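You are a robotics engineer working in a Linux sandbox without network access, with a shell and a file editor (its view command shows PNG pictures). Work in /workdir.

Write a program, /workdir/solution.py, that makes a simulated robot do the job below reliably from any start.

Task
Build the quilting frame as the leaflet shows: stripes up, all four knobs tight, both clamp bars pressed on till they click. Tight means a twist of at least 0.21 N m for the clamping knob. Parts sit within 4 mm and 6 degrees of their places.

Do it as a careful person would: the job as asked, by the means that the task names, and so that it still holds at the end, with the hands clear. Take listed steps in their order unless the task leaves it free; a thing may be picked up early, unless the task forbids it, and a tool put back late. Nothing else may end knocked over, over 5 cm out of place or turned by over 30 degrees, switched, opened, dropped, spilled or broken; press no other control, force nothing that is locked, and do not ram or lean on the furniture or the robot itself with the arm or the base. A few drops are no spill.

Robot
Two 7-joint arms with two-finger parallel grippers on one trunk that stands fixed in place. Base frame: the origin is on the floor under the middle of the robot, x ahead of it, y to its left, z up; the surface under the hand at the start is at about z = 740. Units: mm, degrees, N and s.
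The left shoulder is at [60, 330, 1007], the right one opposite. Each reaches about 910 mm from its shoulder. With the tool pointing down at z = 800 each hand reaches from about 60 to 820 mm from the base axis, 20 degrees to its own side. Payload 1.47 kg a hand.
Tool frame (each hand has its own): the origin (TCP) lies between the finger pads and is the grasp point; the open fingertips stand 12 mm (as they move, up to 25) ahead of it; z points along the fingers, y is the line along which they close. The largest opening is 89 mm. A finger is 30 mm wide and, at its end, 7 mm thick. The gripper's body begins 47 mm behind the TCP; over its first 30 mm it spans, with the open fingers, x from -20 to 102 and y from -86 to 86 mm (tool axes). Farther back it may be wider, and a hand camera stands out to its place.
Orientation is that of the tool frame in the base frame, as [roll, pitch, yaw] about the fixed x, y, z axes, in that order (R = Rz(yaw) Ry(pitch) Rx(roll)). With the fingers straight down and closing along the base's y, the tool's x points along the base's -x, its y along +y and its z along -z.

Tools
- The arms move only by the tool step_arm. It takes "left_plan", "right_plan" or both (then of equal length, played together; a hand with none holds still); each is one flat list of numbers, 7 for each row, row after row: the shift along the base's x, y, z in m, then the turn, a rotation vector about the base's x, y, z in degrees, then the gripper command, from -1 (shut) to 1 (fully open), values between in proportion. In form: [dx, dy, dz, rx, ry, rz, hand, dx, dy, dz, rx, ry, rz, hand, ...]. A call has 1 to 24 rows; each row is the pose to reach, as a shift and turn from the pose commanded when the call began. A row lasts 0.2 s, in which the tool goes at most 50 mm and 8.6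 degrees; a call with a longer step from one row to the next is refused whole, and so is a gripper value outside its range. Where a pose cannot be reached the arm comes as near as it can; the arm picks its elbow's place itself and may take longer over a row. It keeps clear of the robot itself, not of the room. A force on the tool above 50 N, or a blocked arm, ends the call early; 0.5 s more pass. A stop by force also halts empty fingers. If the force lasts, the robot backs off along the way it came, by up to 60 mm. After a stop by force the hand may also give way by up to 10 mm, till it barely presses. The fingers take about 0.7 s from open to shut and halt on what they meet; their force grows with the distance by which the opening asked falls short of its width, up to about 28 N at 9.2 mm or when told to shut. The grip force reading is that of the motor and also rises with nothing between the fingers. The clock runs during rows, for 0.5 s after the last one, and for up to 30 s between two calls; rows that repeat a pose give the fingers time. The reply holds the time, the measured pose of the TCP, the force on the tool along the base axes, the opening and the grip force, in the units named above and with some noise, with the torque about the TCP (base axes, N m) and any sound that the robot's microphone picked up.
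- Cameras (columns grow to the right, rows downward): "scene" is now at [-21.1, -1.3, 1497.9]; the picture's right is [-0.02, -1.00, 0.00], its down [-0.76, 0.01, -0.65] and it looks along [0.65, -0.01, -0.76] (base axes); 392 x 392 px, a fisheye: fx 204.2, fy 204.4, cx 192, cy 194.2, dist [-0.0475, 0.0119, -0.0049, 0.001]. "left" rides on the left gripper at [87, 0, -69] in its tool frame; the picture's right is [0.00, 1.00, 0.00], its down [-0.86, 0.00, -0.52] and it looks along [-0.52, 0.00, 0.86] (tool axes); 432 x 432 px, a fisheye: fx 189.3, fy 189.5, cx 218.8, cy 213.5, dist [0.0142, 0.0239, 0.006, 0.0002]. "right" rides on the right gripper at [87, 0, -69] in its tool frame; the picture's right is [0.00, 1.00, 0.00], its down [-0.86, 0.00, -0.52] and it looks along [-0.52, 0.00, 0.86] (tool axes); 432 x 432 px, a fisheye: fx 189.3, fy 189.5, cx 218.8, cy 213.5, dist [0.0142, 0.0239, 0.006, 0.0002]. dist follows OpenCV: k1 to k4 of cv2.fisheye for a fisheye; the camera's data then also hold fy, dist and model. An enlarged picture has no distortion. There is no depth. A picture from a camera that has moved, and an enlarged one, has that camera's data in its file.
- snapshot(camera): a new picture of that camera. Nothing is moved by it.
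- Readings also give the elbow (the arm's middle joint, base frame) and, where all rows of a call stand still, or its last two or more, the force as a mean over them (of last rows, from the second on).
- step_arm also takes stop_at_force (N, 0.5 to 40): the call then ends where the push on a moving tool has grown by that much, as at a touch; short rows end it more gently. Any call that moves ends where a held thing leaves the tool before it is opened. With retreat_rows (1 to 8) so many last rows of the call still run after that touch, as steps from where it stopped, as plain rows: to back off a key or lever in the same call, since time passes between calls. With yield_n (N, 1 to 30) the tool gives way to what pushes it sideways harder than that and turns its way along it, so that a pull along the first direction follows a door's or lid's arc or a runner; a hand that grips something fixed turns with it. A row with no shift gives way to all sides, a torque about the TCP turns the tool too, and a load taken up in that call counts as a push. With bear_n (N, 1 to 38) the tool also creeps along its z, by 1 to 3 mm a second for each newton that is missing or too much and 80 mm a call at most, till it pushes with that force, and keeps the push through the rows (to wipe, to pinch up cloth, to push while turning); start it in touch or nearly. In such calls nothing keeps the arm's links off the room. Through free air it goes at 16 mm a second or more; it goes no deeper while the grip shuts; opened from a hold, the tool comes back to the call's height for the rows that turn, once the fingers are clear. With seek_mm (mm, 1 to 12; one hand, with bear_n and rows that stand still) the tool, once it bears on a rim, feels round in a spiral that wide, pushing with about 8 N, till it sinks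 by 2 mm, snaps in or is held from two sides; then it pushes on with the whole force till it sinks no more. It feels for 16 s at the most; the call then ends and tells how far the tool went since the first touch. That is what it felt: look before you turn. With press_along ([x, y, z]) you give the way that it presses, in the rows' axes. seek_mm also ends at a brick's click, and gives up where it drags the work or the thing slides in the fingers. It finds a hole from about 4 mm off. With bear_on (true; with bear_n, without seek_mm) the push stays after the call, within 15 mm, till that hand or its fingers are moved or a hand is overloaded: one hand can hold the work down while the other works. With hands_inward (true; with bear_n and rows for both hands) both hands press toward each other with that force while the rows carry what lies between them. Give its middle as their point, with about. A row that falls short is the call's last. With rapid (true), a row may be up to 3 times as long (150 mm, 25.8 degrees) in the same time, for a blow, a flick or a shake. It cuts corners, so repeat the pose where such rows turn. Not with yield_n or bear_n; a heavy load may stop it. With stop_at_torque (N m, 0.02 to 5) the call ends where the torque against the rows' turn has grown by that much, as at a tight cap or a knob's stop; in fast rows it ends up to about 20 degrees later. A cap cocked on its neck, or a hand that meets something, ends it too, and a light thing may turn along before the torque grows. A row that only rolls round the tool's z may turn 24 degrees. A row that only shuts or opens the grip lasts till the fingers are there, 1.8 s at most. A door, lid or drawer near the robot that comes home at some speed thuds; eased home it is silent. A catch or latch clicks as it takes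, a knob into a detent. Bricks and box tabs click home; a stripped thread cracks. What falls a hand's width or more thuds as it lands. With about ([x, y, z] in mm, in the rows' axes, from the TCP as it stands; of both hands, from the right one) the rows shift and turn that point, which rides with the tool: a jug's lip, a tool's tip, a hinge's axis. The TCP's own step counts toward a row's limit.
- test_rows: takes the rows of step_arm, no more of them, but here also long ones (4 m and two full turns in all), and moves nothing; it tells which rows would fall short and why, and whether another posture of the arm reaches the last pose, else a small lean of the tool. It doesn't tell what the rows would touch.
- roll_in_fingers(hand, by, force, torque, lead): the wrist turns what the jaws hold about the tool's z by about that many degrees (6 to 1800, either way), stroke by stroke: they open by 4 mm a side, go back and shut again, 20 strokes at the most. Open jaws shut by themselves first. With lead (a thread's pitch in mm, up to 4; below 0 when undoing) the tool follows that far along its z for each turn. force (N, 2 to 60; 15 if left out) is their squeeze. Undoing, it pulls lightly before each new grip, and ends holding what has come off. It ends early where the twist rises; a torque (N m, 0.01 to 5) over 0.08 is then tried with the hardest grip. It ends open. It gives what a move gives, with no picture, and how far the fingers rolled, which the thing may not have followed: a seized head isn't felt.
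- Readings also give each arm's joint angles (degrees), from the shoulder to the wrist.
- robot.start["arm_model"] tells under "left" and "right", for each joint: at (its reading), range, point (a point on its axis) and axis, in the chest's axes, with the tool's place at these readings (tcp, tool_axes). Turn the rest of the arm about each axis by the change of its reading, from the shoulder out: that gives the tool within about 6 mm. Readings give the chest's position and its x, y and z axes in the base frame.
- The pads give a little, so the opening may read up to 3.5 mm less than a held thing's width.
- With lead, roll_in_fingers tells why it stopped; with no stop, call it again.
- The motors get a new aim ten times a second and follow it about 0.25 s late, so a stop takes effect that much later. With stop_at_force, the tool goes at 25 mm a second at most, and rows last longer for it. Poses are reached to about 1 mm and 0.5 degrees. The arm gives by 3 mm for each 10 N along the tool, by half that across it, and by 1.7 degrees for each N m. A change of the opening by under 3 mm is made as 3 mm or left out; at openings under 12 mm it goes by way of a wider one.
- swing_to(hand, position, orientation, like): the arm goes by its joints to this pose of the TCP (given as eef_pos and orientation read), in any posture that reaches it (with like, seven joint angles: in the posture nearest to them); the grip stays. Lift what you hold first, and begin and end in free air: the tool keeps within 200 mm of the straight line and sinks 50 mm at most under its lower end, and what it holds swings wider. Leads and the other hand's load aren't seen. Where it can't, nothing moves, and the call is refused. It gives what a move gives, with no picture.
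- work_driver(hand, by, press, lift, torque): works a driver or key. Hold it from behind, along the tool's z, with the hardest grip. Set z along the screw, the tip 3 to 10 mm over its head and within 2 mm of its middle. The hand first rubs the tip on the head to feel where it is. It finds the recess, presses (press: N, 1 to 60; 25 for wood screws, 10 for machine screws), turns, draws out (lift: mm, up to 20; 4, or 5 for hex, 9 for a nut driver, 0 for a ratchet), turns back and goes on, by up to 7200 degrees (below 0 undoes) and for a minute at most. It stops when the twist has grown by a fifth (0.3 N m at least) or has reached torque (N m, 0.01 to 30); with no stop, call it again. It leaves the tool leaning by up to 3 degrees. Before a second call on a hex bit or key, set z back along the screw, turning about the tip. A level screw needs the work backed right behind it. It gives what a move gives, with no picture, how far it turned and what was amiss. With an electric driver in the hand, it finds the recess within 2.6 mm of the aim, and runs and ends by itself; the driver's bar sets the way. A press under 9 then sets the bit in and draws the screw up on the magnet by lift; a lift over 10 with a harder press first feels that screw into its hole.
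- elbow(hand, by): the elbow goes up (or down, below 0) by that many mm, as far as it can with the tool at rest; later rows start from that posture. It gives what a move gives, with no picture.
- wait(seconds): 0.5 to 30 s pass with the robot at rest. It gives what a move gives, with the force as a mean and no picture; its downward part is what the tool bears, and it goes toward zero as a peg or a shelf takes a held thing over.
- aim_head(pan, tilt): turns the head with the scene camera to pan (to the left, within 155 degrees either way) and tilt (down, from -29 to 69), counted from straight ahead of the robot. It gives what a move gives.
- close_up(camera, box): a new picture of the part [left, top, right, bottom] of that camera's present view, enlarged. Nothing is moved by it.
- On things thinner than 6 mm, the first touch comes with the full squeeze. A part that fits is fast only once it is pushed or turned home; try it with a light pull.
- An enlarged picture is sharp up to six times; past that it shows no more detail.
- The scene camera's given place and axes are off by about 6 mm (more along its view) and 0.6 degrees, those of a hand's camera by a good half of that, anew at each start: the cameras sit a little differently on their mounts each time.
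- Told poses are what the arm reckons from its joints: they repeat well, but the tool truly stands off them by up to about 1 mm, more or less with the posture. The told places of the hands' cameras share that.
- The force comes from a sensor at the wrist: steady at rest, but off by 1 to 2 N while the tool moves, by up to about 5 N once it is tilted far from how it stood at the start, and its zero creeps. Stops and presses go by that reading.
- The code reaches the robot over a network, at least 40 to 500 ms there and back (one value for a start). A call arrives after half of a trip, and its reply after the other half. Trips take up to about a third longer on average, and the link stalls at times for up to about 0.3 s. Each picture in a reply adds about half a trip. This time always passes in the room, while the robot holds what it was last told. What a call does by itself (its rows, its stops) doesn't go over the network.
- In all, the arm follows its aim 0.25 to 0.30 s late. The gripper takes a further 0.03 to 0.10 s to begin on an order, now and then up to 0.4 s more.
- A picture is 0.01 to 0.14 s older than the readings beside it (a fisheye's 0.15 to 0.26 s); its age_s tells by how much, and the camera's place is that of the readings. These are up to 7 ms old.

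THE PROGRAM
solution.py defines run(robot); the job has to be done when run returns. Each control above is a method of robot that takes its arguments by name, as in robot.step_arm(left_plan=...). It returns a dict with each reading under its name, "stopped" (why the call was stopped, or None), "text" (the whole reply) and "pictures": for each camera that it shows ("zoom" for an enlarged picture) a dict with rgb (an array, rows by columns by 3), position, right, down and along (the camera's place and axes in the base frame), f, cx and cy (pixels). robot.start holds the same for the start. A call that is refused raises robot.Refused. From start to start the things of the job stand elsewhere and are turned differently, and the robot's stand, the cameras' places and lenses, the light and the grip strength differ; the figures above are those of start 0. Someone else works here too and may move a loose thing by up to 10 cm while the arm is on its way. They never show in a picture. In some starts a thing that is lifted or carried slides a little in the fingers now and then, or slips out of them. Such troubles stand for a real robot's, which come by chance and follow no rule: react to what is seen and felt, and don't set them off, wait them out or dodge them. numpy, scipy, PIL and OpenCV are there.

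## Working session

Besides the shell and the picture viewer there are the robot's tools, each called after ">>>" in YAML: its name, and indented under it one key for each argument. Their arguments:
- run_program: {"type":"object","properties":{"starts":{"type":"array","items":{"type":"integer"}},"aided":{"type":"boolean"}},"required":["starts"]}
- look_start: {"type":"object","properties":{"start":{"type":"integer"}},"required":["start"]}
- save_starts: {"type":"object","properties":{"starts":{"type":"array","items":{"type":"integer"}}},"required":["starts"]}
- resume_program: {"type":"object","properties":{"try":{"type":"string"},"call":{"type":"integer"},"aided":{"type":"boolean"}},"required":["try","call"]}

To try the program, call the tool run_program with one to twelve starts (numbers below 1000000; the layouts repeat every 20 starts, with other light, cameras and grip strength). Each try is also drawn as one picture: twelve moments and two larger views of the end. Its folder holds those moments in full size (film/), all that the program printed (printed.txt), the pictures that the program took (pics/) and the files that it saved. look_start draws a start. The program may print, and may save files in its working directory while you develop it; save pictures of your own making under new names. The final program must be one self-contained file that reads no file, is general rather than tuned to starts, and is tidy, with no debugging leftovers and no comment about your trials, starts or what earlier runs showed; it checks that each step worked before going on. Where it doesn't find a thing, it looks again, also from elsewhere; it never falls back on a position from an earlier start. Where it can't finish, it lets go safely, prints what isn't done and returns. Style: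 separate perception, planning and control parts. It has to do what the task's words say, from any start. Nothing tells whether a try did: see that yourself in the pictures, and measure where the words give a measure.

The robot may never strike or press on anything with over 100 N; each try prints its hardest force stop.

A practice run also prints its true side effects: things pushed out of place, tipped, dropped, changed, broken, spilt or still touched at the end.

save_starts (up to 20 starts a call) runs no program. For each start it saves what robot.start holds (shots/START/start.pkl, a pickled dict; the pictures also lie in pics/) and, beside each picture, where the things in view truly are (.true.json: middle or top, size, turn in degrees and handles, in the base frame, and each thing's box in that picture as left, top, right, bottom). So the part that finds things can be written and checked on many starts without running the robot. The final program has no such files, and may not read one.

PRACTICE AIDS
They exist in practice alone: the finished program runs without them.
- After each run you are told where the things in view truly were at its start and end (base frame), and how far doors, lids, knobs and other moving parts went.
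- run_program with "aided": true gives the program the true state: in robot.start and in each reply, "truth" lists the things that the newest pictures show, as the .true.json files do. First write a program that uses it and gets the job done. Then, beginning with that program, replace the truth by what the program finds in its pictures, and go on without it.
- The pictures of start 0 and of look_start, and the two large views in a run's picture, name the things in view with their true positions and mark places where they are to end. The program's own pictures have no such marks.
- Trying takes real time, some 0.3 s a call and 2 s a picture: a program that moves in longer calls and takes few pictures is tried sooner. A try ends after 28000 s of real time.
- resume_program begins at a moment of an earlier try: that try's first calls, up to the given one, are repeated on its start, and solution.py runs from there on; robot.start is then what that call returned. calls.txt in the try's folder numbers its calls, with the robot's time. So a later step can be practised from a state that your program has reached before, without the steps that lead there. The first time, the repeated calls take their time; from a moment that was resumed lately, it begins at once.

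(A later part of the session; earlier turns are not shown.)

```bash
cd /workdir; sed -n 1,380p src/d_control.py
```

```text
# ======================================================================================
# Control: the arms and the job
# ======================================================================================

ROWS_PER_CALL = 24
THREAD_PITCH = 1.25
TIGHT = 0.33                        # N m; the task asks for 0.21, and the reading is noisy
SEATED = 3.5                        # how far above its seat a part may seem to be
SETBACKS_PER_STEP = 12
MOVES_PER_STEP = 16
SURE = 0.62                         # the support from which a fit is believed
AIMS = (0, 0), (0, 0), (1.2, 0), (-1.2, 0), (0, 1), (0, -1), (2.4, 0), (-2.4, 0)    # offsets along the tool's x and y
VIEWPOINTS = (110, 70, 0), (110, -50, -20), (0, 150, 70), (0, -110, -90)    # of the frame: back, aside and yaw


class Setback(Exception):
    """A step did not go as planned; it can be tried again after a new look."""


class Unreachable(Setback):
    """The arm has no way to a pose, and has not moved."""


class Arm:
    """One arm with its gripper and its camera."""

    def __init__(self, robot, side, readings):
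        self.robot, self.side, self.readings = robot, side, readings
        self.linkage = Linkage(readings["arm_model"][side], pose_from(readings["chest position"], readings["chest axes"]))
        self.lens = readings["pictures"][side]
        self.mount, self.correction = inverse(self.pose) @ camera_pose(self.lens), np.eye(4)
        self.cast = colour_cast(self.lens["rgb"])
        self.aim = self.pose            # the pose that the arm is told, from which it strays a little at random
        self.asked = self.opening       # the opening that the gripper is told
        self.load = None                # the part in the fingers, its pose in the tool frame
        self.clicked = False

    def reading(self, name):
        return np.array(self.readings[f"{self.side}_{name}"], float)

    @property
    def pose(self):
        pose = shift(*self.reading("eef_pos"))
        pose[:3, :3] = Rotation.from_euler("xyz", self.reading("orientation"), degrees=True).as_matrix()
        return pose

    @property
    def opening(self):
        return float(self.reading("opening"))

    @property
    def joints(self):
        return self.reading("joint angles")

    @property
    def contorted(self):
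        """Whether the elbow has drifted far from its plain place above the arm."""
        return abs(self.joints[[2, 4]]).max() > 25

    @property
    def twist(self):
        """The torque that resists a clockwise turn of the tool."""
        return -self.reading("wrist_torque") @ self.pose[:3, 2]

    @property
    def holds_something(self):
        return self.asked == 0 and self.opening > 6

    @property
    def body(self):
        opening = round(max(self.asked, self.opening))
        return np.concatenate([hand_cloud(opening, opening), cloud((self.load.shape if self.load else NOTHING).points, 3)])

    def rows(self, origin, path):
        rows = [np.r_[(pose - origin)[:3, 3] / 1000, step_of(pose @ inverse(origin))[3:],
                      min(2 * self.asked / WIDE_OPEN - 1, 1)] for pose in path]
        return {f"{self.side}_plan": np.ravel(rows).tolist()}

    def reaches(self, path):
        some = [path[index] for index in np.linspace(0, len(path) - 1, min(len(path), ROWS_PER_CALL)).astype(int)]
        try:
            return not some or "every row is in reach" in self.robot.test_rows(**self.rows(self.aim, some))["text"]
        except self.robot.Refused:
            return False

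    def follow(self, path, **options):
        """Moves along tool poses, one for each row; tells whether a stop that was asked for ended it."""
        path = [self.aim] + list(path)
        for first in range(0, len(path) - 1, ROWS_PER_CALL):
            reply = self.robot.step_arm(**self.rows(path[first], path[first + 1:][:ROWS_PER_CALL]), **options)
            self.readings.update(reply)
            told = path[min(first + ROWS_PER_CALL, len(path) - 1)]
            stray = step_of(inverse(told) @ self.pose)
            self.aim = self.pose if reply["stopped"] or length(stray) > 5 else told @ motion(0.25 * stray)
            self.clicked |= any(sound in reply["text"] for sound in ("snap", "click"))
            if self.load and not self.holds_something:
                raise Setback(f"the {self.load.kind.name} has left the fingers")
            if reply["stopped"] and not options:
                raise Setback(reply["stopped"])
            if reply["stopped"]:
                return True
        return False

    def move(self, goal, mm=25.0):
        self.follow(straight(self.aim, goal, mm))

    def swing(self, goal, joint_angles):
        """Goes by the joints to a pose, in the posture nearest to these angles."""
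        orientation = Rotation.from_matrix(goal[:3, :3]).as_euler("xyz", degrees=True)
        reply = self.robot.swing_to(hand=self.side, position=goal[:3, 3].tolist(), orientation=orientation.tolist(),
                                    like=joint_angles.tolist())
        self.readings.update(reply)
        self.aim = self.pose
        if reply["stopped"]:
            raise Setback(reply["stopped"])

    def feel(self, goal, force):
        """Goes straight to the goal, slowly at the end; tells whether a touch stopped it."""
        start = self.aim
        way = (start - goal)[:3, 3]
        near = shift(*way * min(10 / max(length(way), 1e-6), 1)) @ goal
        return self.follow(straight(start, near, 5)[:-1] + straight(near, goal, 2), stop_at_force=force)

    def weigh(self):
        """The downward pull on the tool, with an offset that changes only slowly."""
        self.readings.update(self.robot.wait(seconds=1.5))
        return -self.reading("ft_force")[2]

    def grip(self, opening):
        self.asked = opening
        self.follow([self.aim])

    def let_go(self, opening):
        """Opens the fingers; gives the part that they held, in the base frame."""
        part, self.load = Thing(self.load.kind, self.pose @ self.load.pose, 1.0), None
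        self.grip(opening)
        return part

    def roll(self, angle, step=20.0, about=np.eye(4), **options):
        """Turns about the z axis of a pose in the tool frame; clockwise it follows the thread down."""
        start, count = self.aim @ about, int(np.ceil(abs(angle) / step))
        path = [start @ motion([0, 0, max(part, 0) * THREAD_PITCH / 360, 0, 0, part]) @ inverse(about)
                for part in np.linspace(0, angle, count + 1)[1:]]
        return self.follow(path, **options)

    def room_to_roll(self, direction):
        """How far the wrist can turn clockwise (1) or the other way (-1)."""
        return max(WRIST_RANGE + direction * SIDES[self.side] * self.joints[-1], 0)

    def in_the_way(self, picture, with_load=True):
        """The solids of the hand that hide a part of a picture."""
        solids = hand_shape(round(self.opening)).solids[:8] + (self.load.shape.solids if self.load and with_load else [])
        return [planes @ self.mount @ inverse(camera_pose(picture)) for planes in solids]

    def snapshot(self):
        picture = self.robot.snapshot(camera=self.side)["pictures"][self.side]
        self.cast = colour_cast(picture["rgb"]) if self.cast is None else self.cast
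        return picture

    def overhead(self, picture):
        """A whole picture as a view of the table from straight above."""
        camera = camera_pose(picture) @ self.correction
        return View.overhead(picture, camera, 0 if self.cast is None else self.cast,
                             camera[:3, 3] - 60 * unit(camera[:3, 1] * [1, 1, 0]), self.in_the_way(picture))

    def close_ups(self, points, pad=14, with_load=True, widest=170):
        """Enlarged views of these points."""
        rays = carry(inverse(self.pose @ self.mount @ self.correction), points)
        rays = rays[unit(rays)[:, 2] > 0.57]
        boxes = tiles(fisheye_pixels(self.lens, rays), pad, len(self.lens["rgb"]), widest) if len(rays) else []
        pictures = [self.robot.close_up(camera=self.side, box=box)["pictures"]["zoom"] for box in boxes]
        return [View(picture["rgb"], 0 if self.cast is None else self.cast, camera_pose(picture) @ self.correction,
                     picture["f"], (picture["cx"], picture["cy"]), length(rays).mean(), self.in_the_way(picture, with_load))
                for picture in pictures]


def table_spots(middle, reach):
    """A grid of places around a point."""
    return np.stack(np.meshgrid(*(np.arange(-half, half, 7.0) for half in reach)), -1).reshape(-1, 2) + middle[:2]


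class Job:
    """Builds the frame part by part, with one arm at a time."""

    def __init__(self, robot):
        readings = dict(robot.start)
        self.robot = robot
        self.arms = {side: Arm(robot, side, readings) for side in SIDES}
        self.arm = self.arms["left"]
        self.scene = Scene(Thing(BASE, shift(500, 0, MAT_TOP + 11)))
        self.setbacks = Counter()       # for each part and arm
        self.last_seen = {}             # for each kind, where one went missing
        self.in_doubt = False           # whether the frame is to be looked over before the work goes on

    # ---- the steps of the leaflet ----

    def build(self):
        """Does the steps in their order, and looks at the result of each before going on."""
        steps = [partial(self.fit_all, PARTS[:count]) for count in range(1, len(PARTS) + 1)]
        return all(self.insist(step) for step in [self.survey] + steps)

    def insist(self, step):
        """Tries a step till it gets through, within a limit on setbacks; tells whether it did."""
        for _ in range(SETBACKS_PER_STEP):
            try:
                step()
                return True
            except (Setback, self.robot.Refused) as setback:
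                print(f"Setback: {setback}.")
                self.free_the_hand()
        return False

    def fit_all(self, kinds):
        """Fits the parts of these kinds that are not in their places yet."""
        for _ in range(MOVES_PER_STEP):
            if self.in_doubt:
                self.inspect()
            due = [kind for kind in kinds if self.scene.open_slots(kind)]
            if not due:
                return
            self.advance(due[0])
            self.in_doubt = not self.scene.open_slots(due[0])
        raise Setback("the work makes no headway")

    def advance(self, kind):
        """Brings one part of a kind into its slot, or into a better position for that."""
        scene = self.scene
        if sum(part.kind is kind for part in scene.loose) < len(scene.open_slots(kind)):
            self.find_missing(kind)
        side, part, slot = next_task(scene, kind, self.setbacks)
        self.setbacks[part, side] += 1
        self.use(side)
        views = self.examine(part)
        if scene.slot_around(part):
            slot = scene.slot_around(part)
        elif grasp := self.choose_grasp(part, slot):
            self.take(part, grasp, views)
            part, slot = self.deliver(slot)
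        elif self.tries(part) > 1:
            return self.drag(part)
        else:
            raise Unreachable(f"the {side} hand has no way to take a {kind.name}")
        if slot:
            self.secure(part, slot)
            self.confirm(part, slot)

    def tries(self, part):
        return sum(self.setbacks[part, side] for side in SIDES)

    def inspect(self):
        """Looks the frame over; a part that isn't seen in its place counts as loose again."""
        scene, views, unseen = self.scene, [], self.scene.topmost()
        sides = sorted(SIDES, key=lambda side: side != self.arm.side)
        for side, (back, aside, yaw) in itertools.product(sides, VIEWPOINTS):
            if views and not unseen:
                break
            if side != self.arm.side:
                self.use(side)
            place = scene.base.position + [-back, SIDES[side] * aside, 260]
            if self.try_travel(camera_at(place, SIDES[side] * yaw), LOOKING_OPENING):
                views += self.arm.close_ups(carry(scene.base.pose, scene.frame().points), 10, widest=120)
                if not self.locate_frame(views):
                    self.find_frame()
                    raise Setback("the frame is not where it was")
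                unseen = [slot for slot in unseen if not self.sits(views, slot)]
        if not views:
            raise Unreachable("the frame can't be looked at")
        self.in_doubt = False
        for slot in unseen:
            print(f"A fitted {slot.kind.name} is not seen in its place.")
            slot.filled = False
            scene.loose.append(Thing(slot.kind, scene.seat(slot)))

    def finish(self):
        """Leaves both hands empty and clear of the work."""
        self.free_the_hand()
        for side in SIDES:
            try:
                self.park(side)
            except (Setback, self.robot.Refused) as setback:
                print(f"The {side} arm is not parked: {setback}.")

    def free_the_hand(self):
        """After a setback: lays down what the hand holds and backs away from the work."""
        arm, self.in_doubt = self.arm, True
        try:
            if arm.load and arm.holds_something:
                arm.move(raised(arm.pose, 40))
                self.set_down(self.choose_release(None))
                return
        except (Setback, self.robot.Refused):
            pass
        try:
            if arm.load:
                self.last_seen[arm.load.kind] = arm.pose[:3, 3]
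                arm.load = None
            if arm.holds_something:
                arm.feel(raised(arm.pose, MAT_TOP + 25 - arm.pose[2, 3]), 3)
                arm.grip(arm.opening + 12)
            if arm.pose[2, 3] < 950:
                arm.move(raised(backed(arm.pose, 25), 25))
        except (Setback, self.robot.Refused) as setback:
            print(f"The hand could not back away: {setback}.")

    # ---- moving about ----

    def direct_way(self, stops, room, dip=0.0):
        """A path through these poses that the arm can follow from its present posture, or None."""
        arm = self.arm
        path = way_through(arm.linkage, arm.joints, arm.aim, stops, dip, arm.body, room)
        return path if path is not None and arm.reaches(path) else None

    def way(self, stops, room, dip=0.0):
        """A path through these poses, or None; if that is what it takes, the arm first goes to its plain posture."""
        arm, (start, angles) = self.arm, home(self.arm.side)
        path = self.direct_way(stops, room, dip)
        if path is None and abs(arm.joints - angles).max() > 5:
            if way_through(arm.linkage, angles, start, stops, dip, arm.body, room) is not None:
                self.withdraw(start, angles)
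                return self.direct_way(stops, room, dip)
        return path

    def try_travel(self, goal, opening=None):
        """Goes to a pose, coming from above; tells whether there was a way."""
        self.arm.asked = opening if opening is not None else self.arm.asked
        path = self.way([goal], Room(self.scene))
        if path is not None:
            self.arm.follow(path)
        return path is not None

    def travel(self, goal, opening=None):
        if not self.try_travel(goal, opening):
            raise Unreachable("a pose is out of reach")

    def withdraw(self, goal, angles):
        """Brings the hand high above the work and swings the arm from there to a plain stance."""
        arm, room, middle = self.arm, Room(self.scene), home(self.arm.side)[0]
        if arm.pose[2, 3] < 1040:
            ways = (self.direct_way([middle @ turn(Z, yaw)], room) for yaw in (0, 60, -60, 120, -120))
            arm.follow(next(filter(None, ways), straight(arm.aim, raised(arm.aim, 1020 - arm.aim[2, 3]))))
        if arm.pose[2, 3] < 970:
            raise Unreachable(f"the {arm.side} arm has no way up")
        arm.swing(goal, angles)

    def use(self, side):
        """Puts one arm to work and parks the other."""
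        for other in SIDES.keys() - {side}:
            self.park(other)
        self.arm = self.arms[side]
        if self.arm.contorted:
            self.withdraw(*home(side))

    def park(self, side):
        self.arm, (goal, angles) = self.arms[side], parking(self.scene, side)
        if length((self.arm.pose - goal)[:3, 3]) > 25 or self.arm.contorted:
            self.withdraw(goal, angles)

    # ---- looking ----

    def survey(self):
        """Finds the base, calibrates both cameras on it and then finds everything else."""
        scene, views = self.scene, []
        self.find_base()
        for side in SIDES:
            self.use(side)
            views += self.calibrate_camera()
        scene.mat = find_mat(views) or scene.mat
        spots = table_spots(scene.mat.position + 25 * X, (240, 560))
        for kind in (LONG_RAIL, LEG, SHORT_RAIL, KNOB, BAR):
            lays = kind.lays if kind in (KNOB, BAR) else kind.lays[:1]
            found = search(views, kind, spots, [MAT_TOP - 2], lays, scene.things())
            scene.loose += [part for part in found[:kind.count] if part.score > 0.55]
        rests = search(views, REST, table_spots(scene.mat.position, (155, 430)), [MAT_TOP], REST.lays, scene.things())
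        scene.props = [rest for rest in rests[:REST.count] if rest.score > 0.55]
        scene.props.append(find_leaflet(views, scene.mat, scene.things()))

    def find_base(self):
        """Finds the base in wide views; where they don't show it, the hands move for the next look."""
        scene, views = self.scene, [arm.overhead(arm.snapshot()) for arm in self.arms.values()]
```

```bash
cd /workdir; sed -n 380,720p src/d_control.py; cat dev/hook.py; cat tr.sh brief.sh
```

```text
        scene, views = self.scene, [arm.overhead(arm.snapshot()) for arm in self.arms.values()]
        found = search(views, BASE, table_spots(np.array([500, 0]), (250, 450)), [MAT_TOP], BASE.lays, [])
        if not found or found[0].score < 0.45:
            for side, sign in SIDES.items():
                self.arm = self.arms[side]
                self.travel(tool_pose([RANDOM.uniform(330, 480), sign * RANDOM.uniform(130, 280), 1080], 0))
            raise Setback("the base is not in view")
        scene.base.pose = placed(levelled(found[0].pose), [*found[0].position[:2], MAT_TOP + 11])
        scene.mat.pose = placed(scene.base.pose, [*scene.base.position[:2], MAT_TOP])

    def calibrate_camera(self):
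        """Looks at the base from several sides to learn how the camera sits; gives wide views of this side."""
        arm, base, sign = self.arm, self.scene.base, SIDES[self.arm.side]
        close, wide, arm.correction = [], [], np.eye(4)
        for back, aside, height, yaw, roll in ((150, 130, 1040, 10, 0), (60, 10, 1040, 40, 0), (30, 170, 1010, 40, 30),
                                               (10, 40, 1040, 200, 0), (40, 250, 1040, 80, 0)):
            place = np.r_[base.position[:2] + [-back, sign * aside], height]
            if self.try_travel(camera_at(place, sign * yaw, -sign * roll * X), WIDE_OPEN):
                wide += [arm.snapshot()] if aside > 100 and not roll else []
                close += arm.close_ups(base.shape.points, 10, widest=400) if aside < 200 else []
        result = calibrate(close, base)
        if result is None:
            raise Setback("the views of the base don't agree")
        arm.correction, base.pose = result
        return [arm.overhead(picture) for picture in wide]

    def search_around(self, middle, kind, floors):
        """Candidates for a thing, from a wide view above a place."""
        poses = {side: camera_at([*middle[:2], 1060], outward_yaw(side, middle) + RANDOM.uniform(-130, 130)) for side in SIDES}
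        self.use(min(SIDES, key=lambda side: min(strain(side, poses[side]), 40) - SIDES[side] * middle[1] / 500))
        if not self.try_travel(poses[self.arm.side]):
            return []
        known = self.scene.things() if kind in PARTS else self.scene.props
        view = self.arm.overhead(self.arm.snapshot())
        return [thing for thing in search([view], kind, table_spots(middle, (220, 220)), floors, kind.lays, known)[:3]
                if thing.score > 0.4]

    def find_missing(self, kind):
        """Looks for a part around the place where it was last, and then all over the table."""
        scene = self.scene
        places = [scene.base.position + [x, y, 0] for y in (0, 200, -200, 380, -380) for x in (-130, 30)]
        last = self.last_seen.get(kind, scene.base.position)
        for middle in [last] + sorted(places, key=lambda place: length(place - last)):
            above_frame = length(middle[:2] - scene.base.position[:2]) < 300
            floors = [MAT_TOP - 2] + [MAT_TOP + 22, MAT_TOP + 100][:above_frame * (1 + (kind is not LEG))]
            for part in self.search_around(middle, kind, floors):
                scene.loose.append(part)
                try:
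                    self.examine(part)
                    self.last_seen[kind] = part.position
                    return
                except Setback:
                    scene.loose = [other for other in scene.loose if other is not part]
        raise Setback(f"a {kind.name} is nowhere in view")

    def examine(self, part):
        """Measures a loose part and its neighbours in close views from two places; gives the views."""
        arm, scene = self.arm, self.scene
        options = grasps(arm.side, part)
        yaw = coordinates(options[0].tool)[6] if options else outward_yaw(arm.side, part.position)
        pairs = look_pairs(scene, arm.side, part, yaw)
        for pair in pairs[min(self.tries(part) // 3, len(pairs) // 2):][:4]:
            views = []
            for tool in sorted(pair, key=lambda tool: length((tool - arm.pose)[:3, 3])):
                if self.try_travel(tool, LOOKING_OPENING):
                    views.append(arm.close_ups(part.shape.points, 24))
            if len(views) == 2:
                break
        else:
            raise Unreachable(f"the hand can't get above a {part.kind.name}")
        views, others = views[0] + views[1], solids_of(scene.things(part))
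        found = pin_down(views, part, 8, others)
        if found.score < SURE:
            self.lose(part)
        part.pose = fit_resting(views, found, others)
        return views

    def lose(self, part):
        self.scene.loose.remove(part)
        self.last_seen[part.kind] = part.position
        raise Setback(f"a {part.kind.name} is not where it was")

    def watch_load(self):
        """Measures how the part sits in the fingers."""
        arm = self.arm
        views = arm.close_ups(carry(arm.pose, arm.load.shape.points), with_load=False)
        pose, score = fit_held(views, arm.pose, arm.load, solids_of(self.scene.things()))
        if score < 0.5:
            raise Setback(f"the {arm.load.kind.name} can't be made out in the fingers")
        arm.load.pose = pose

    def locate_frame(self, views, others=()):
        """Follows the frame in close views; tells whether they show it."""
        scene = self.scene
        for mm in (4, 10):
            pose, score = fit_frame(views, scene.frame(), scene.base.pose, mm, others)
            if score > 0.55:
                scene.base.pose = pose
                return True
        return False

    def find_frame(self):
        """Looks for the frame, as far as it is built, in a wide view."""
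        base = self.scene.base
        for found in self.search_around(base.position, Kind("frame", self.scene.frame(), 1, 360), [MAT_TOP])[:1]:
            yaw = wrap(2 * heading((inverse(base.pose) @ found.pose)[:3, 0])) / 2
            base.pose = placed(base.pose @ turn(Z, yaw), [*found.position[:2], base.position[2]])

    # ---- handling ----

    def choose_grasp(self, part, slot):
        """The best grasp from which the arm can bring the part to its slot or to a free spot, or None."""
        room = Room(self.scene, part)
        plans = (plan for count in (4, 16) for plan in plan_moves(self.scene, self.arm.side, part, slot, count)[:count])
        return next((grasp for grasp, release in plans if self.way([grasp.tool, release.tool], room, 30)), None)

    def drag(self, part):
        """Slides a part that the fingers can't get around toward free room, with their closed tips on top of it."""
        arm, room, slide = self.arm, Room(self.scene, part), shift(*way_out(self.scene, part))
        points = part.shape.points
        top = points[length((points - part.position)[:, :2]) < 16, 2].max() + fingertip(0)
        tools = [tool_pose([*part.position[:2], top], yaw) for yaw in range(0, 360, 30)]
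        for tool in sorted(tools, key=partial(wrist_cost, arm.side)):
            if all(room.open_to(pose, hand_cloud(0, 0)) for pose in (tool, slide @ tool)):
                if self.try_travel(raised(tool, 12), 0) and arm.feel(raised(tool, -8), 2.5):
                    arm.follow(straight(arm.aim, slide @ arm.aim, 4), bear_n=4)
                    arm.move(raised(arm.pose, 30))
                    part.pose = slide @ part.pose
                    return
        raise Unreachable(f"the {arm.side} hand can't get at a {part.kind.name}")

    def take(self, part, grasp, views):
        """Picks a part up."""
        arm, scene = self.arm, self.scene
        hold = inverse(grasp.tool) @ part.pose
        points = carry(hold, part.kind.shape.points)
        clearing = fingertip(grasp.width) - points[abs(points[:, 0]) < 30, 2].min() + 12
        self.travel(backed(grasp.tool, clearing), grasp.opening)

        last_views, others = arm.close_ups(part.shape.points), solids_of(scene.things(part))
        check = refine(last_views, part.kind.shape, part.pose, spreads(1, 1), others)
        if support(last_views, part.kind.shape, check, others)[0] < 0.55:
            self.lose(part)
        before, part.pose = part.pose, fit_resting(views + last_views, part, others)
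        tool = shift(*carry(part.pose @ inverse(before), grasp.tool[:3, 3]) - grasp.tool[:3, 3]) @ grasp.tool
        if arm.feel(tool, 4):
            if length((arm.pose - tool)[:3, 3]) > 3:
                raise Setback(f"the fingers touched something on the way to a {part.kind.name}")
            arm.move(backed(arm.pose, 1.5))
        arm.grip(0)
        if not 0.5 * grasp.width < arm.opening < grasp.width + 5:
            arm.grip(grasp.opening)
            raise Setback(f"the fingers did not close on the {part.kind.name}")
        scene.loose.remove(part)
        arm.load, arm.clicked = Thing(part.kind, squared(inverse(arm.pose) @ part.pose, part.kind)), False
        arm.move(raised(arm.pose, 30), 10)
        self.watch_load()

    def choose_release(self, slot):
        arm, scene = self.arm, self.scene
        room, spots = Room(scene), free_spots(scene, Thing(arm.load.kind, arm.pose @ arm.load.pose))
        options = releases(scene, room, arm.side, arm.load, round(arm.opening), slot, spots)
        for release in itertools.islice(options, 24):
            if self.way([release.tool], room, 30):
                return release
        raise Unreachable(f"there is no place for the {arm.load.kind.name}")

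    def deliver(self, slot):
        """Lets the held part go in its slot, else on a free spot; gives the part, and the slot if it is there."""
        for aim in AIMS:
            release = self.choose_release(slot)
            if release.slot is None:
                return self.set_down(release), None
            if self.insert(release, aim):
                return self.put(release), slot
        return self.set_down(self.choose_release(None)), None

    def put(self, release):
        part = self.arm.let_go(release.opening)
        self.scene.loose.append(part)
        return part

    def set_down(self, release):
        arm = self.arm
        self.travel(raised(release.tool, 16))
        self.watch_load()
        arm.feel(raised(release.tool, -2), 2.5)
        part = self.put(release)
        arm.move(backed(arm.pose, 35), 12)
        return part

    def sight_seat(self, slot, tool):
        """The slot's seat, measured from beside the tool pose above it."""
        arm, scene = self.arm, self.scene
        room, above = Room(scene), raised(tool, slot.entry + 22)
        places = [raised(above @ shift(0, aside, 0), up) for aside in (-50, 50) for up in (0, 40, 80)]
        places = sorted((pose for pose in places if room.clear(pose, arm.body, 8)),
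                        key=lambda pose: pose[2, 3] / 10 + posture(arm.side, pose)[0] / 50)
        if not any(self.try_travel(pose) for pose in places):
            raise Unreachable(f"the place of the {slot.kind.name} can't be looked at")
        views = arm.close_ups(carry(scene.seat(slot), slot.kind.shape.points), 30)
        if not self.locate_frame(views):
            raise Setback("the frame is not where it was")
        guide, seat = slot.guide.at(inverse(slot.seat)), scene.seat(slot)
        others = [planes @ inverse(scene.base.pose) for planes in scene.frame().solids]
        seat = refine(views, guide, seat, np.array([0.5, 0.5, 0.3, 0, 0, 0.2]), others)
        if support(views, guide, seat, others)[0] < 0.3:
            raise Setback(f"the place of the {slot.kind.name} does not look right")
        return seat

    def insert(self, release, aim):
        """Lowers the held part into its slot; tells whether it went in."""
        arm, slot, scene = self.arm, release.slot, self.scene
        spin, planned = inverse(scene.seat(slot)) @ release.tool @ arm.load.pose, arm.load.pose
        slot.fast = False
        seat = self.sight_seat(slot, release.tool)
        self.watch_load()
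        if displacement(slot.kind.shape, planned, arm.load.pose) > 5:
            return False
        tool = seat @ spin @ inverse(arm.load.pose) @ shift(*aim, 0)
        self.travel(raised(tool, slot.entry + 6))
        weight = arm.weigh() if slot.kind is KNOB else None
        depth_to_enter = max(slot.entry - 5, slot.stop)
        arm.feel(raised(tool, depth_to_enter if depth_to_enter > slot.stop + 3 else slot.stop - 3), 4)
        self.watch_load()
        entered = scene.rise(slot, arm.pose @ arm.load.pose) < (slot.entry + depth_to_enter) / 2 + 0.4
        if not (entered or slot.kind is KNOB and self.thread_has_caught(weight)):
            arm.move(raised(arm.pose, 16), 8)
            return False
        if slot.kind is KNOB:
            arm.roll(arm.room_to_roll(1), 8, arm.load.pose @ DOWN, stop_at_torque=0.2)
        elif depth_to_enter > slot.stop + 3:
            arm.feel(raised(arm.pose, -1 - scene.rise(slot, arm.pose @ arm.load.pose)), 6)
        return True

    def thread_has_caught(self, weight):
        """Whether the held knob is on its stud; if so, the leg's weight comes with it in a small lift."""
        arm, low = self.arm, self.arm.pose
        arm.move(raised(low, 6), 2)
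        caught = arm.weigh() > weight + 0.4
        if caught:
            arm.feel(raised(low, -2), 4)
        return caught

    def secure(self, part, slot):
        """Brings a part that has entered its slot home."""
        if slot.fast and self.scene.rise(slot, part.pose) < SEATED:
            return
        if part.kind is KNOB:
            self.screw_down(part, slot)
        elif part.kind is BAR:
            self.press_down(part, slot, 36, (0, -50, 50))
        elif self.scene.rise(slot, part.pose) > SEATED:
            self.press_down(part, slot, 12, (0,))
        slot.fast = part.kind in (KNOB, BAR)

    def screw_down(self, knob, slot):
        """Turns a knob on its stud, stroke by stroke, till it is tight."""
        arm, seat = self.arm, self.scene.seat(slot)
        place = np.r_[knob.position[:2], seat[2, 3] + fingertip(30) - 2.5]
        if length(arm.pose[:3, 3] - place) > 20:
            self.travel(tool_pose(place + 40 * Z, outward_yaw(arm.side, place)), 44)
        for _ in range(12):
            arm.move(tool_pose(place, coordinates(arm.aim)[6]), 10)
            arm.roll(-arm.room_to_roll(-1), 23)
            slack = arm.twist
            arm.grip(0)
            if not 26 < arm.opening < 34:
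                arm.grip(44)
                raise Setback("the fingers did not close on the knob")
            firm = 0
            if arm.roll(arm.room_to_roll(1), stop_at_torque=0.15):
                for _ in range(min(20, int(arm.room_to_roll(1) / 4))):
                    arm.roll(4)
                    firm = firm + 1 if arm.twist - slack > TIGHT else 0
                    if firm == 2:
                        break
            arm.grip(44)
            if firm == 2:
                knob.pose = placed(knob.pose, [*place[:2], seat[2, 3]])
                return
        raise Setback("the knob does not get tight")

    def press_down(self, part, slot, force, offsets):
        """Presses on a part with the closed fingertips, at one place after another till it clicks."""
        arm, seat = self.arm, self.scene.seat(slot)
        top = part.kind.shape.points[:, 2].max() + self.scene.rise(slot, part.pose) + fingertip(0)
        yaw = min((heading(seat[:3, 0]) + half for half in (0, 180)),
                  key=lambda yaw: abs(wrap(yaw - coordinates(arm.pose)[6])))
        for offset in offsets:
            tool = tool_pose(carry(seat, [offset, 0, top]), yaw)
            arm.move(raised(arm.pose, max(tool[2, 3] + 12 - arm.pose[2, 3], 0)))
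            self.travel(raised(tool, 12), 0)
            if not arm.feel(raised(tool, -8), 4):
                raise Setback(f"the fingertips did not meet the {part.kind.name}")
            arm.follow([arm.aim] * 12, bear_n=force)
            arm.aim = arm.pose
            arm.move(raised(tool, 12))
            if arm.clicked:
                break
        if part.kind is BAR and not arm.clicked:
            raise Setback("the clamp bar does not click")
        part.pose = raised(part.pose, -self.scene.rise(slot, part.pose))

    def confirm(self, part, slot):
        """Looks whether a part sits in its slot, from above it and if need be from beside it."""
        arm, scene, views = self.arm, self.scene, []
        arm.move(raised(arm.pose, max(part.shape.points[:, 2].max() + 55 - arm.pose[2, 3], 0)))
        if arm.asked == 0:
            arm.grip(LOOKING_OPENING)
        above = arm.aim
        for aside in (0, 60, -60):
            if aside == 0 or self.try_travel(raised(above, 25) @ shift(0, aside, 0)):
                views += arm.close_ups(part.shape.points, 20)
                if self.locate_frame(views, slot.kind.shape.at(scene.seat(slot)).solids) and self.sits(views, slot):
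                    scene.loose.remove(part)
                    slot.filled = True
                    return
        raise Setback(f"the {part.kind.name} does not sit in its place")

    def sits(self, views, slot):
        """Whether the views show a part seated in the slot."""
        scene = self.scene
        rest = BASE.shape + union(other.shape for other in scene.slots if other.filled and other is not slot)
        spread, others = np.array([0.6, 0.6, 3, 1, 1, 0.5]), rest.at(scene.base.pose).solids
        pose, score = best_fit(views, slot.kind.shape, [scene.seat(slot)] * 2, spread, others)
        return score > 0.55 and scene.rise(slot, pose) < SEATED


def run(robot):
    job = Job(robot)
    try:
        job.build()
    finally:
        job.finish()
    undone = Counter(slot.kind.name for slot in job.scene.slots if not slot.filled)
    print("Not done: " + ", ".join(f"{count} x {name}" for name, count in undone.items()) if undone
          else "The quilting frame is built.")


# ---- practice only ----
import pickle, time, traceback
np.set_printoptions(precision=1, suppress=True, linewidth=200)
_T = open('trace.txt', 'w', buffering=1); _REC = []; _S = {'t': 0, 'truth': [], 'n': 0}
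_NAMES = {'frame base': BASE, 'frame leg': LEG, 'short rail': SHORT_RAIL, 'striped long rail': LONG_RAIL, 'clamping knob': KNOB, 'clamp bar': BAR}
def _log(*a): print(f"#{_S['n']} t{_S['t']:.0f}", *a, file=_T)
def _vs(kind, pose):
    c = carry(pose, kind.shape.points); c = (c.min(0) + c.max(0)) / 2
    T = [t for t in _S['truth'] if _NAMES.get(t['name']) is kind]
    s = f"{kind.name} at {c} tilt {tilt(pose):.1f}"
    if not T: return s
    t = min(T, key=lambda t: length(c - t['centre']))
    return s + f" err {c - t['centre']} truetilt {t['tilt']}"
class _Proxy:
    def __init__(s, r): s.r = r; s.start = r.start; s.Refused = r.Refused; s.keep('start', {}, r.start)
    def keep(s, name, kw, rep):
        d = dict(rep); d['pictures'] = {k: {a: b for a, b in v.items() if a != 'rgb'} for k, v in (rep.get('pictures') or {}).items()}
        _REC.append((name, kw, d)); _S['t'] = rep.get('time_s', _S['t'])
        if rep.get('truth'): _S['truth'] = rep['truth']
    def __getattr__(s, name):
        def f(**kw):
            _S['n'] += 1
            try: rep = getattr(s.r, name)(**kw)
            except s.r.Refused as e: _REC.append((name, kw, str(e))); _log('REFUSED', name, e); raise
            s.keep(name, kw, rep)
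            extra = [l for l in rep['text'].split('\n') if l and not l.startswith(('time_s', 'left_', 'right_', 'chest', 'head', 'every row', 'hardest press', 'stops so far', 'truth', 'picture', 'left joints', 'right joints'))]
            if name == 'step_arm' and (extra or len(kw) > 1):
                d = 'left' if 'left_plan' in kw else 'right'
                _log('   ', {k: v for k, v in kw.items() if 'plan' not in k}, rep[d + '_eef_pos'], 'F', rep[d + '_ft_force'], 'T', rep[d + '_wrist_torque'], 'op', rep[d + '_opening'], ' | '.join(extra)[:150].replace('the force on the tool changed by as much as was asked', 'FORCE').replace("; the commanded pose now lies on the row's line, as far along as the tool got", ''))
            if name == 'test_rows' and extra: _log('    test:', ' | '.join(extra)[:220])
            return rep
        return f
def _wrap(owner, name, show):
    g = globals(); old = getattr(owner, name) if owner else g[name]
    def new(*a, **k):
        t0 = time.process_time(); r = old(*a, **k)
        try: _log(name, show(r, *a, **k), f'({time.process_time() - t0:.0f}s)' if time.process_time() - t0 > 3 and not owner else '')
        except Exception as e: _log(name, 'hook error', repr(e))
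        return r
    setattr(owner, name, new) if owner else g.__setitem__(name, new)
_wrap(None, 'search', lambda r, v, kind, *a: f"{kind.name} " + ' '.join(f'{t.score:.2f}@{t.position}' for t in r[:kind.count + 1]))
_wrap(None, 'calibrate', lambda r, *a: r and step_of(r[0]))
_wrap(None, 'next_task', lambda r, *a: f"===== {r[0]} {r[1].kind.name} {r[1].position} -> {r[2].seat[:2, 3]}")
_wrap(None, 'pin_down', lambda r, *a: f"{r.score:.2f} " + _vs(r.kind, r.pose))
_wrap(None, 'fit_resting', lambda r, v, t, o: _vs(t.kind, r))
_wrap(None, 'fit_held', lambda r, v, tool, load, o: f"{r[1]:.2f} moved {(r[0] - load.pose)[:3, 3]} {step_of(r[0] @ inverse(load.pose))[3:]} " + _vs(load.kind, tool @ r[0]))
_wrap(None, 'fit_frame', lambda r, v, s, p, *a: f"{r[1]:.2f} moved {step_of(inverse(p) @ r[0])[[0, 1, 5]]} " + _vs(BASE, r[0]))
_wrap(Job, 'sight_seat', lambda r, j, slot, t: r is not None and step_of(inverse(j.scene.seat(slot)) @ r))
_wrap(Job, 'choose_release', lambda r, j, s: f"cost {r.cost:.0f} lean {lean(r.tool):.0f} slot {bool(r.slot)} at {r.tool[:3, 3]} open {r.opening}")
_wrap(Job, 'insert', lambda r, j, rel, aim: f"{r} {aim}")
_wrap(Scene, 'rise', lambda r, *a: f"{r:.1f}")
_wrap(Job, 'sits', lambda r, j, v, slot: f"{r} {slot.kind.name} {slot.seat[:2, 3]} score {_S['fit']:.2f}")
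_wrap(Job, 'inspect', lambda r, *a: 'done')
_wrap(Job, 'confirm', lambda r, j, part, slot: '>>> Fitted ' + part.kind.name)
_wrap(Arm, 'swing', lambda r, a, *x: f"{a.reading('joint angles')} at {a.pose[:3, 3]}")
_wrap(Job, 'thread_has_caught', lambda r, *a: r)
_wrap(Arm, 'weigh', lambda r, *a: f"{r:.2f}")
_wrap(Job, 'withdraw', lambda r, j, *a: traceback.extract_stack(limit=3)[0].name)
_bf = best_fit
def best_fit(*a, **k):
    r = _bf(*a, **k); _S['fit'] = r[1]; return r
_sup = support
def support(*a, **k):
    r = _sup(*a, **k)
    if traceback.extract_stack(limit=2)[0].name in ('take', 'sight_seat'): _log('support', traceback.extract_stack(limit=2)[0].name, f'{r[0]:.2f}')
    return r
_wrap(Arm, 'grip', lambda r, a, o: f"{o} -> {a.opening} at {a.pose[:3, 3]} lean {lean(a.pose):.0f} j7 {a.joints[-1]}")
_wrap(Arm, 'roll', lambda r, a, ang, *x, **k: f"{ang:.0f} twist {a.twist:.2f} j7 {a.joints[-1]}")
_print = print
def print(*a, **k):
    if k: return _print(*a, **k)
    _log('>>>', *a)
    if not str(a[0]).startswith('Fitted'): _print(f"#{_S['n']}", *a)
_run = run
def run(robot):
    try: _run(_Proxy(robot))
    except Exception: _log(traceback.format_exc()); _print(traceback.format_exc()[-600:])
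    finally: pickle.dump(_REC, open('replies.pkl', 'wb'))
#!/bin/bash
# tr.sh RUN from to : trace without the routine lines
awk -F'[# ]' -v a=${2:-0} -v b=${3:-99999} '$2>=a && $2<=b' runs/$1/trace.txt | grep -vE "roll -?(2[6-9][0-9]|3[0-9][0-9]) twist -?0\.0|stop_at_torque': 0.15.*op [0-9.]+ $|grip 44 -> 4[345]|grip 0 -> (29|30|31)\.. at \[.* 88[2-5]\.|sight_seat \[" | sed -E "s/truetilt/tt/; s/stopped in row ([0-9]+) \((left|right) hand\): /STOP\1 /; s/; the commanded pose.*//; s/\{'stop_at_force': ([0-9.]+)\}/feel\1/; s/\{'stop_at_torque': ([0-9.]+)\}/tq\1/; s/ +/ /g" | cut -c1-${4:-170}
#!/bin/bash
./tr.sh $1 $2 $3 ${4:-150} | grep -vE "roll 4 |rise|support take|support sight|fit_resting|sits True|fit_frame 0.[89]|test:|swing|inspect done"
```

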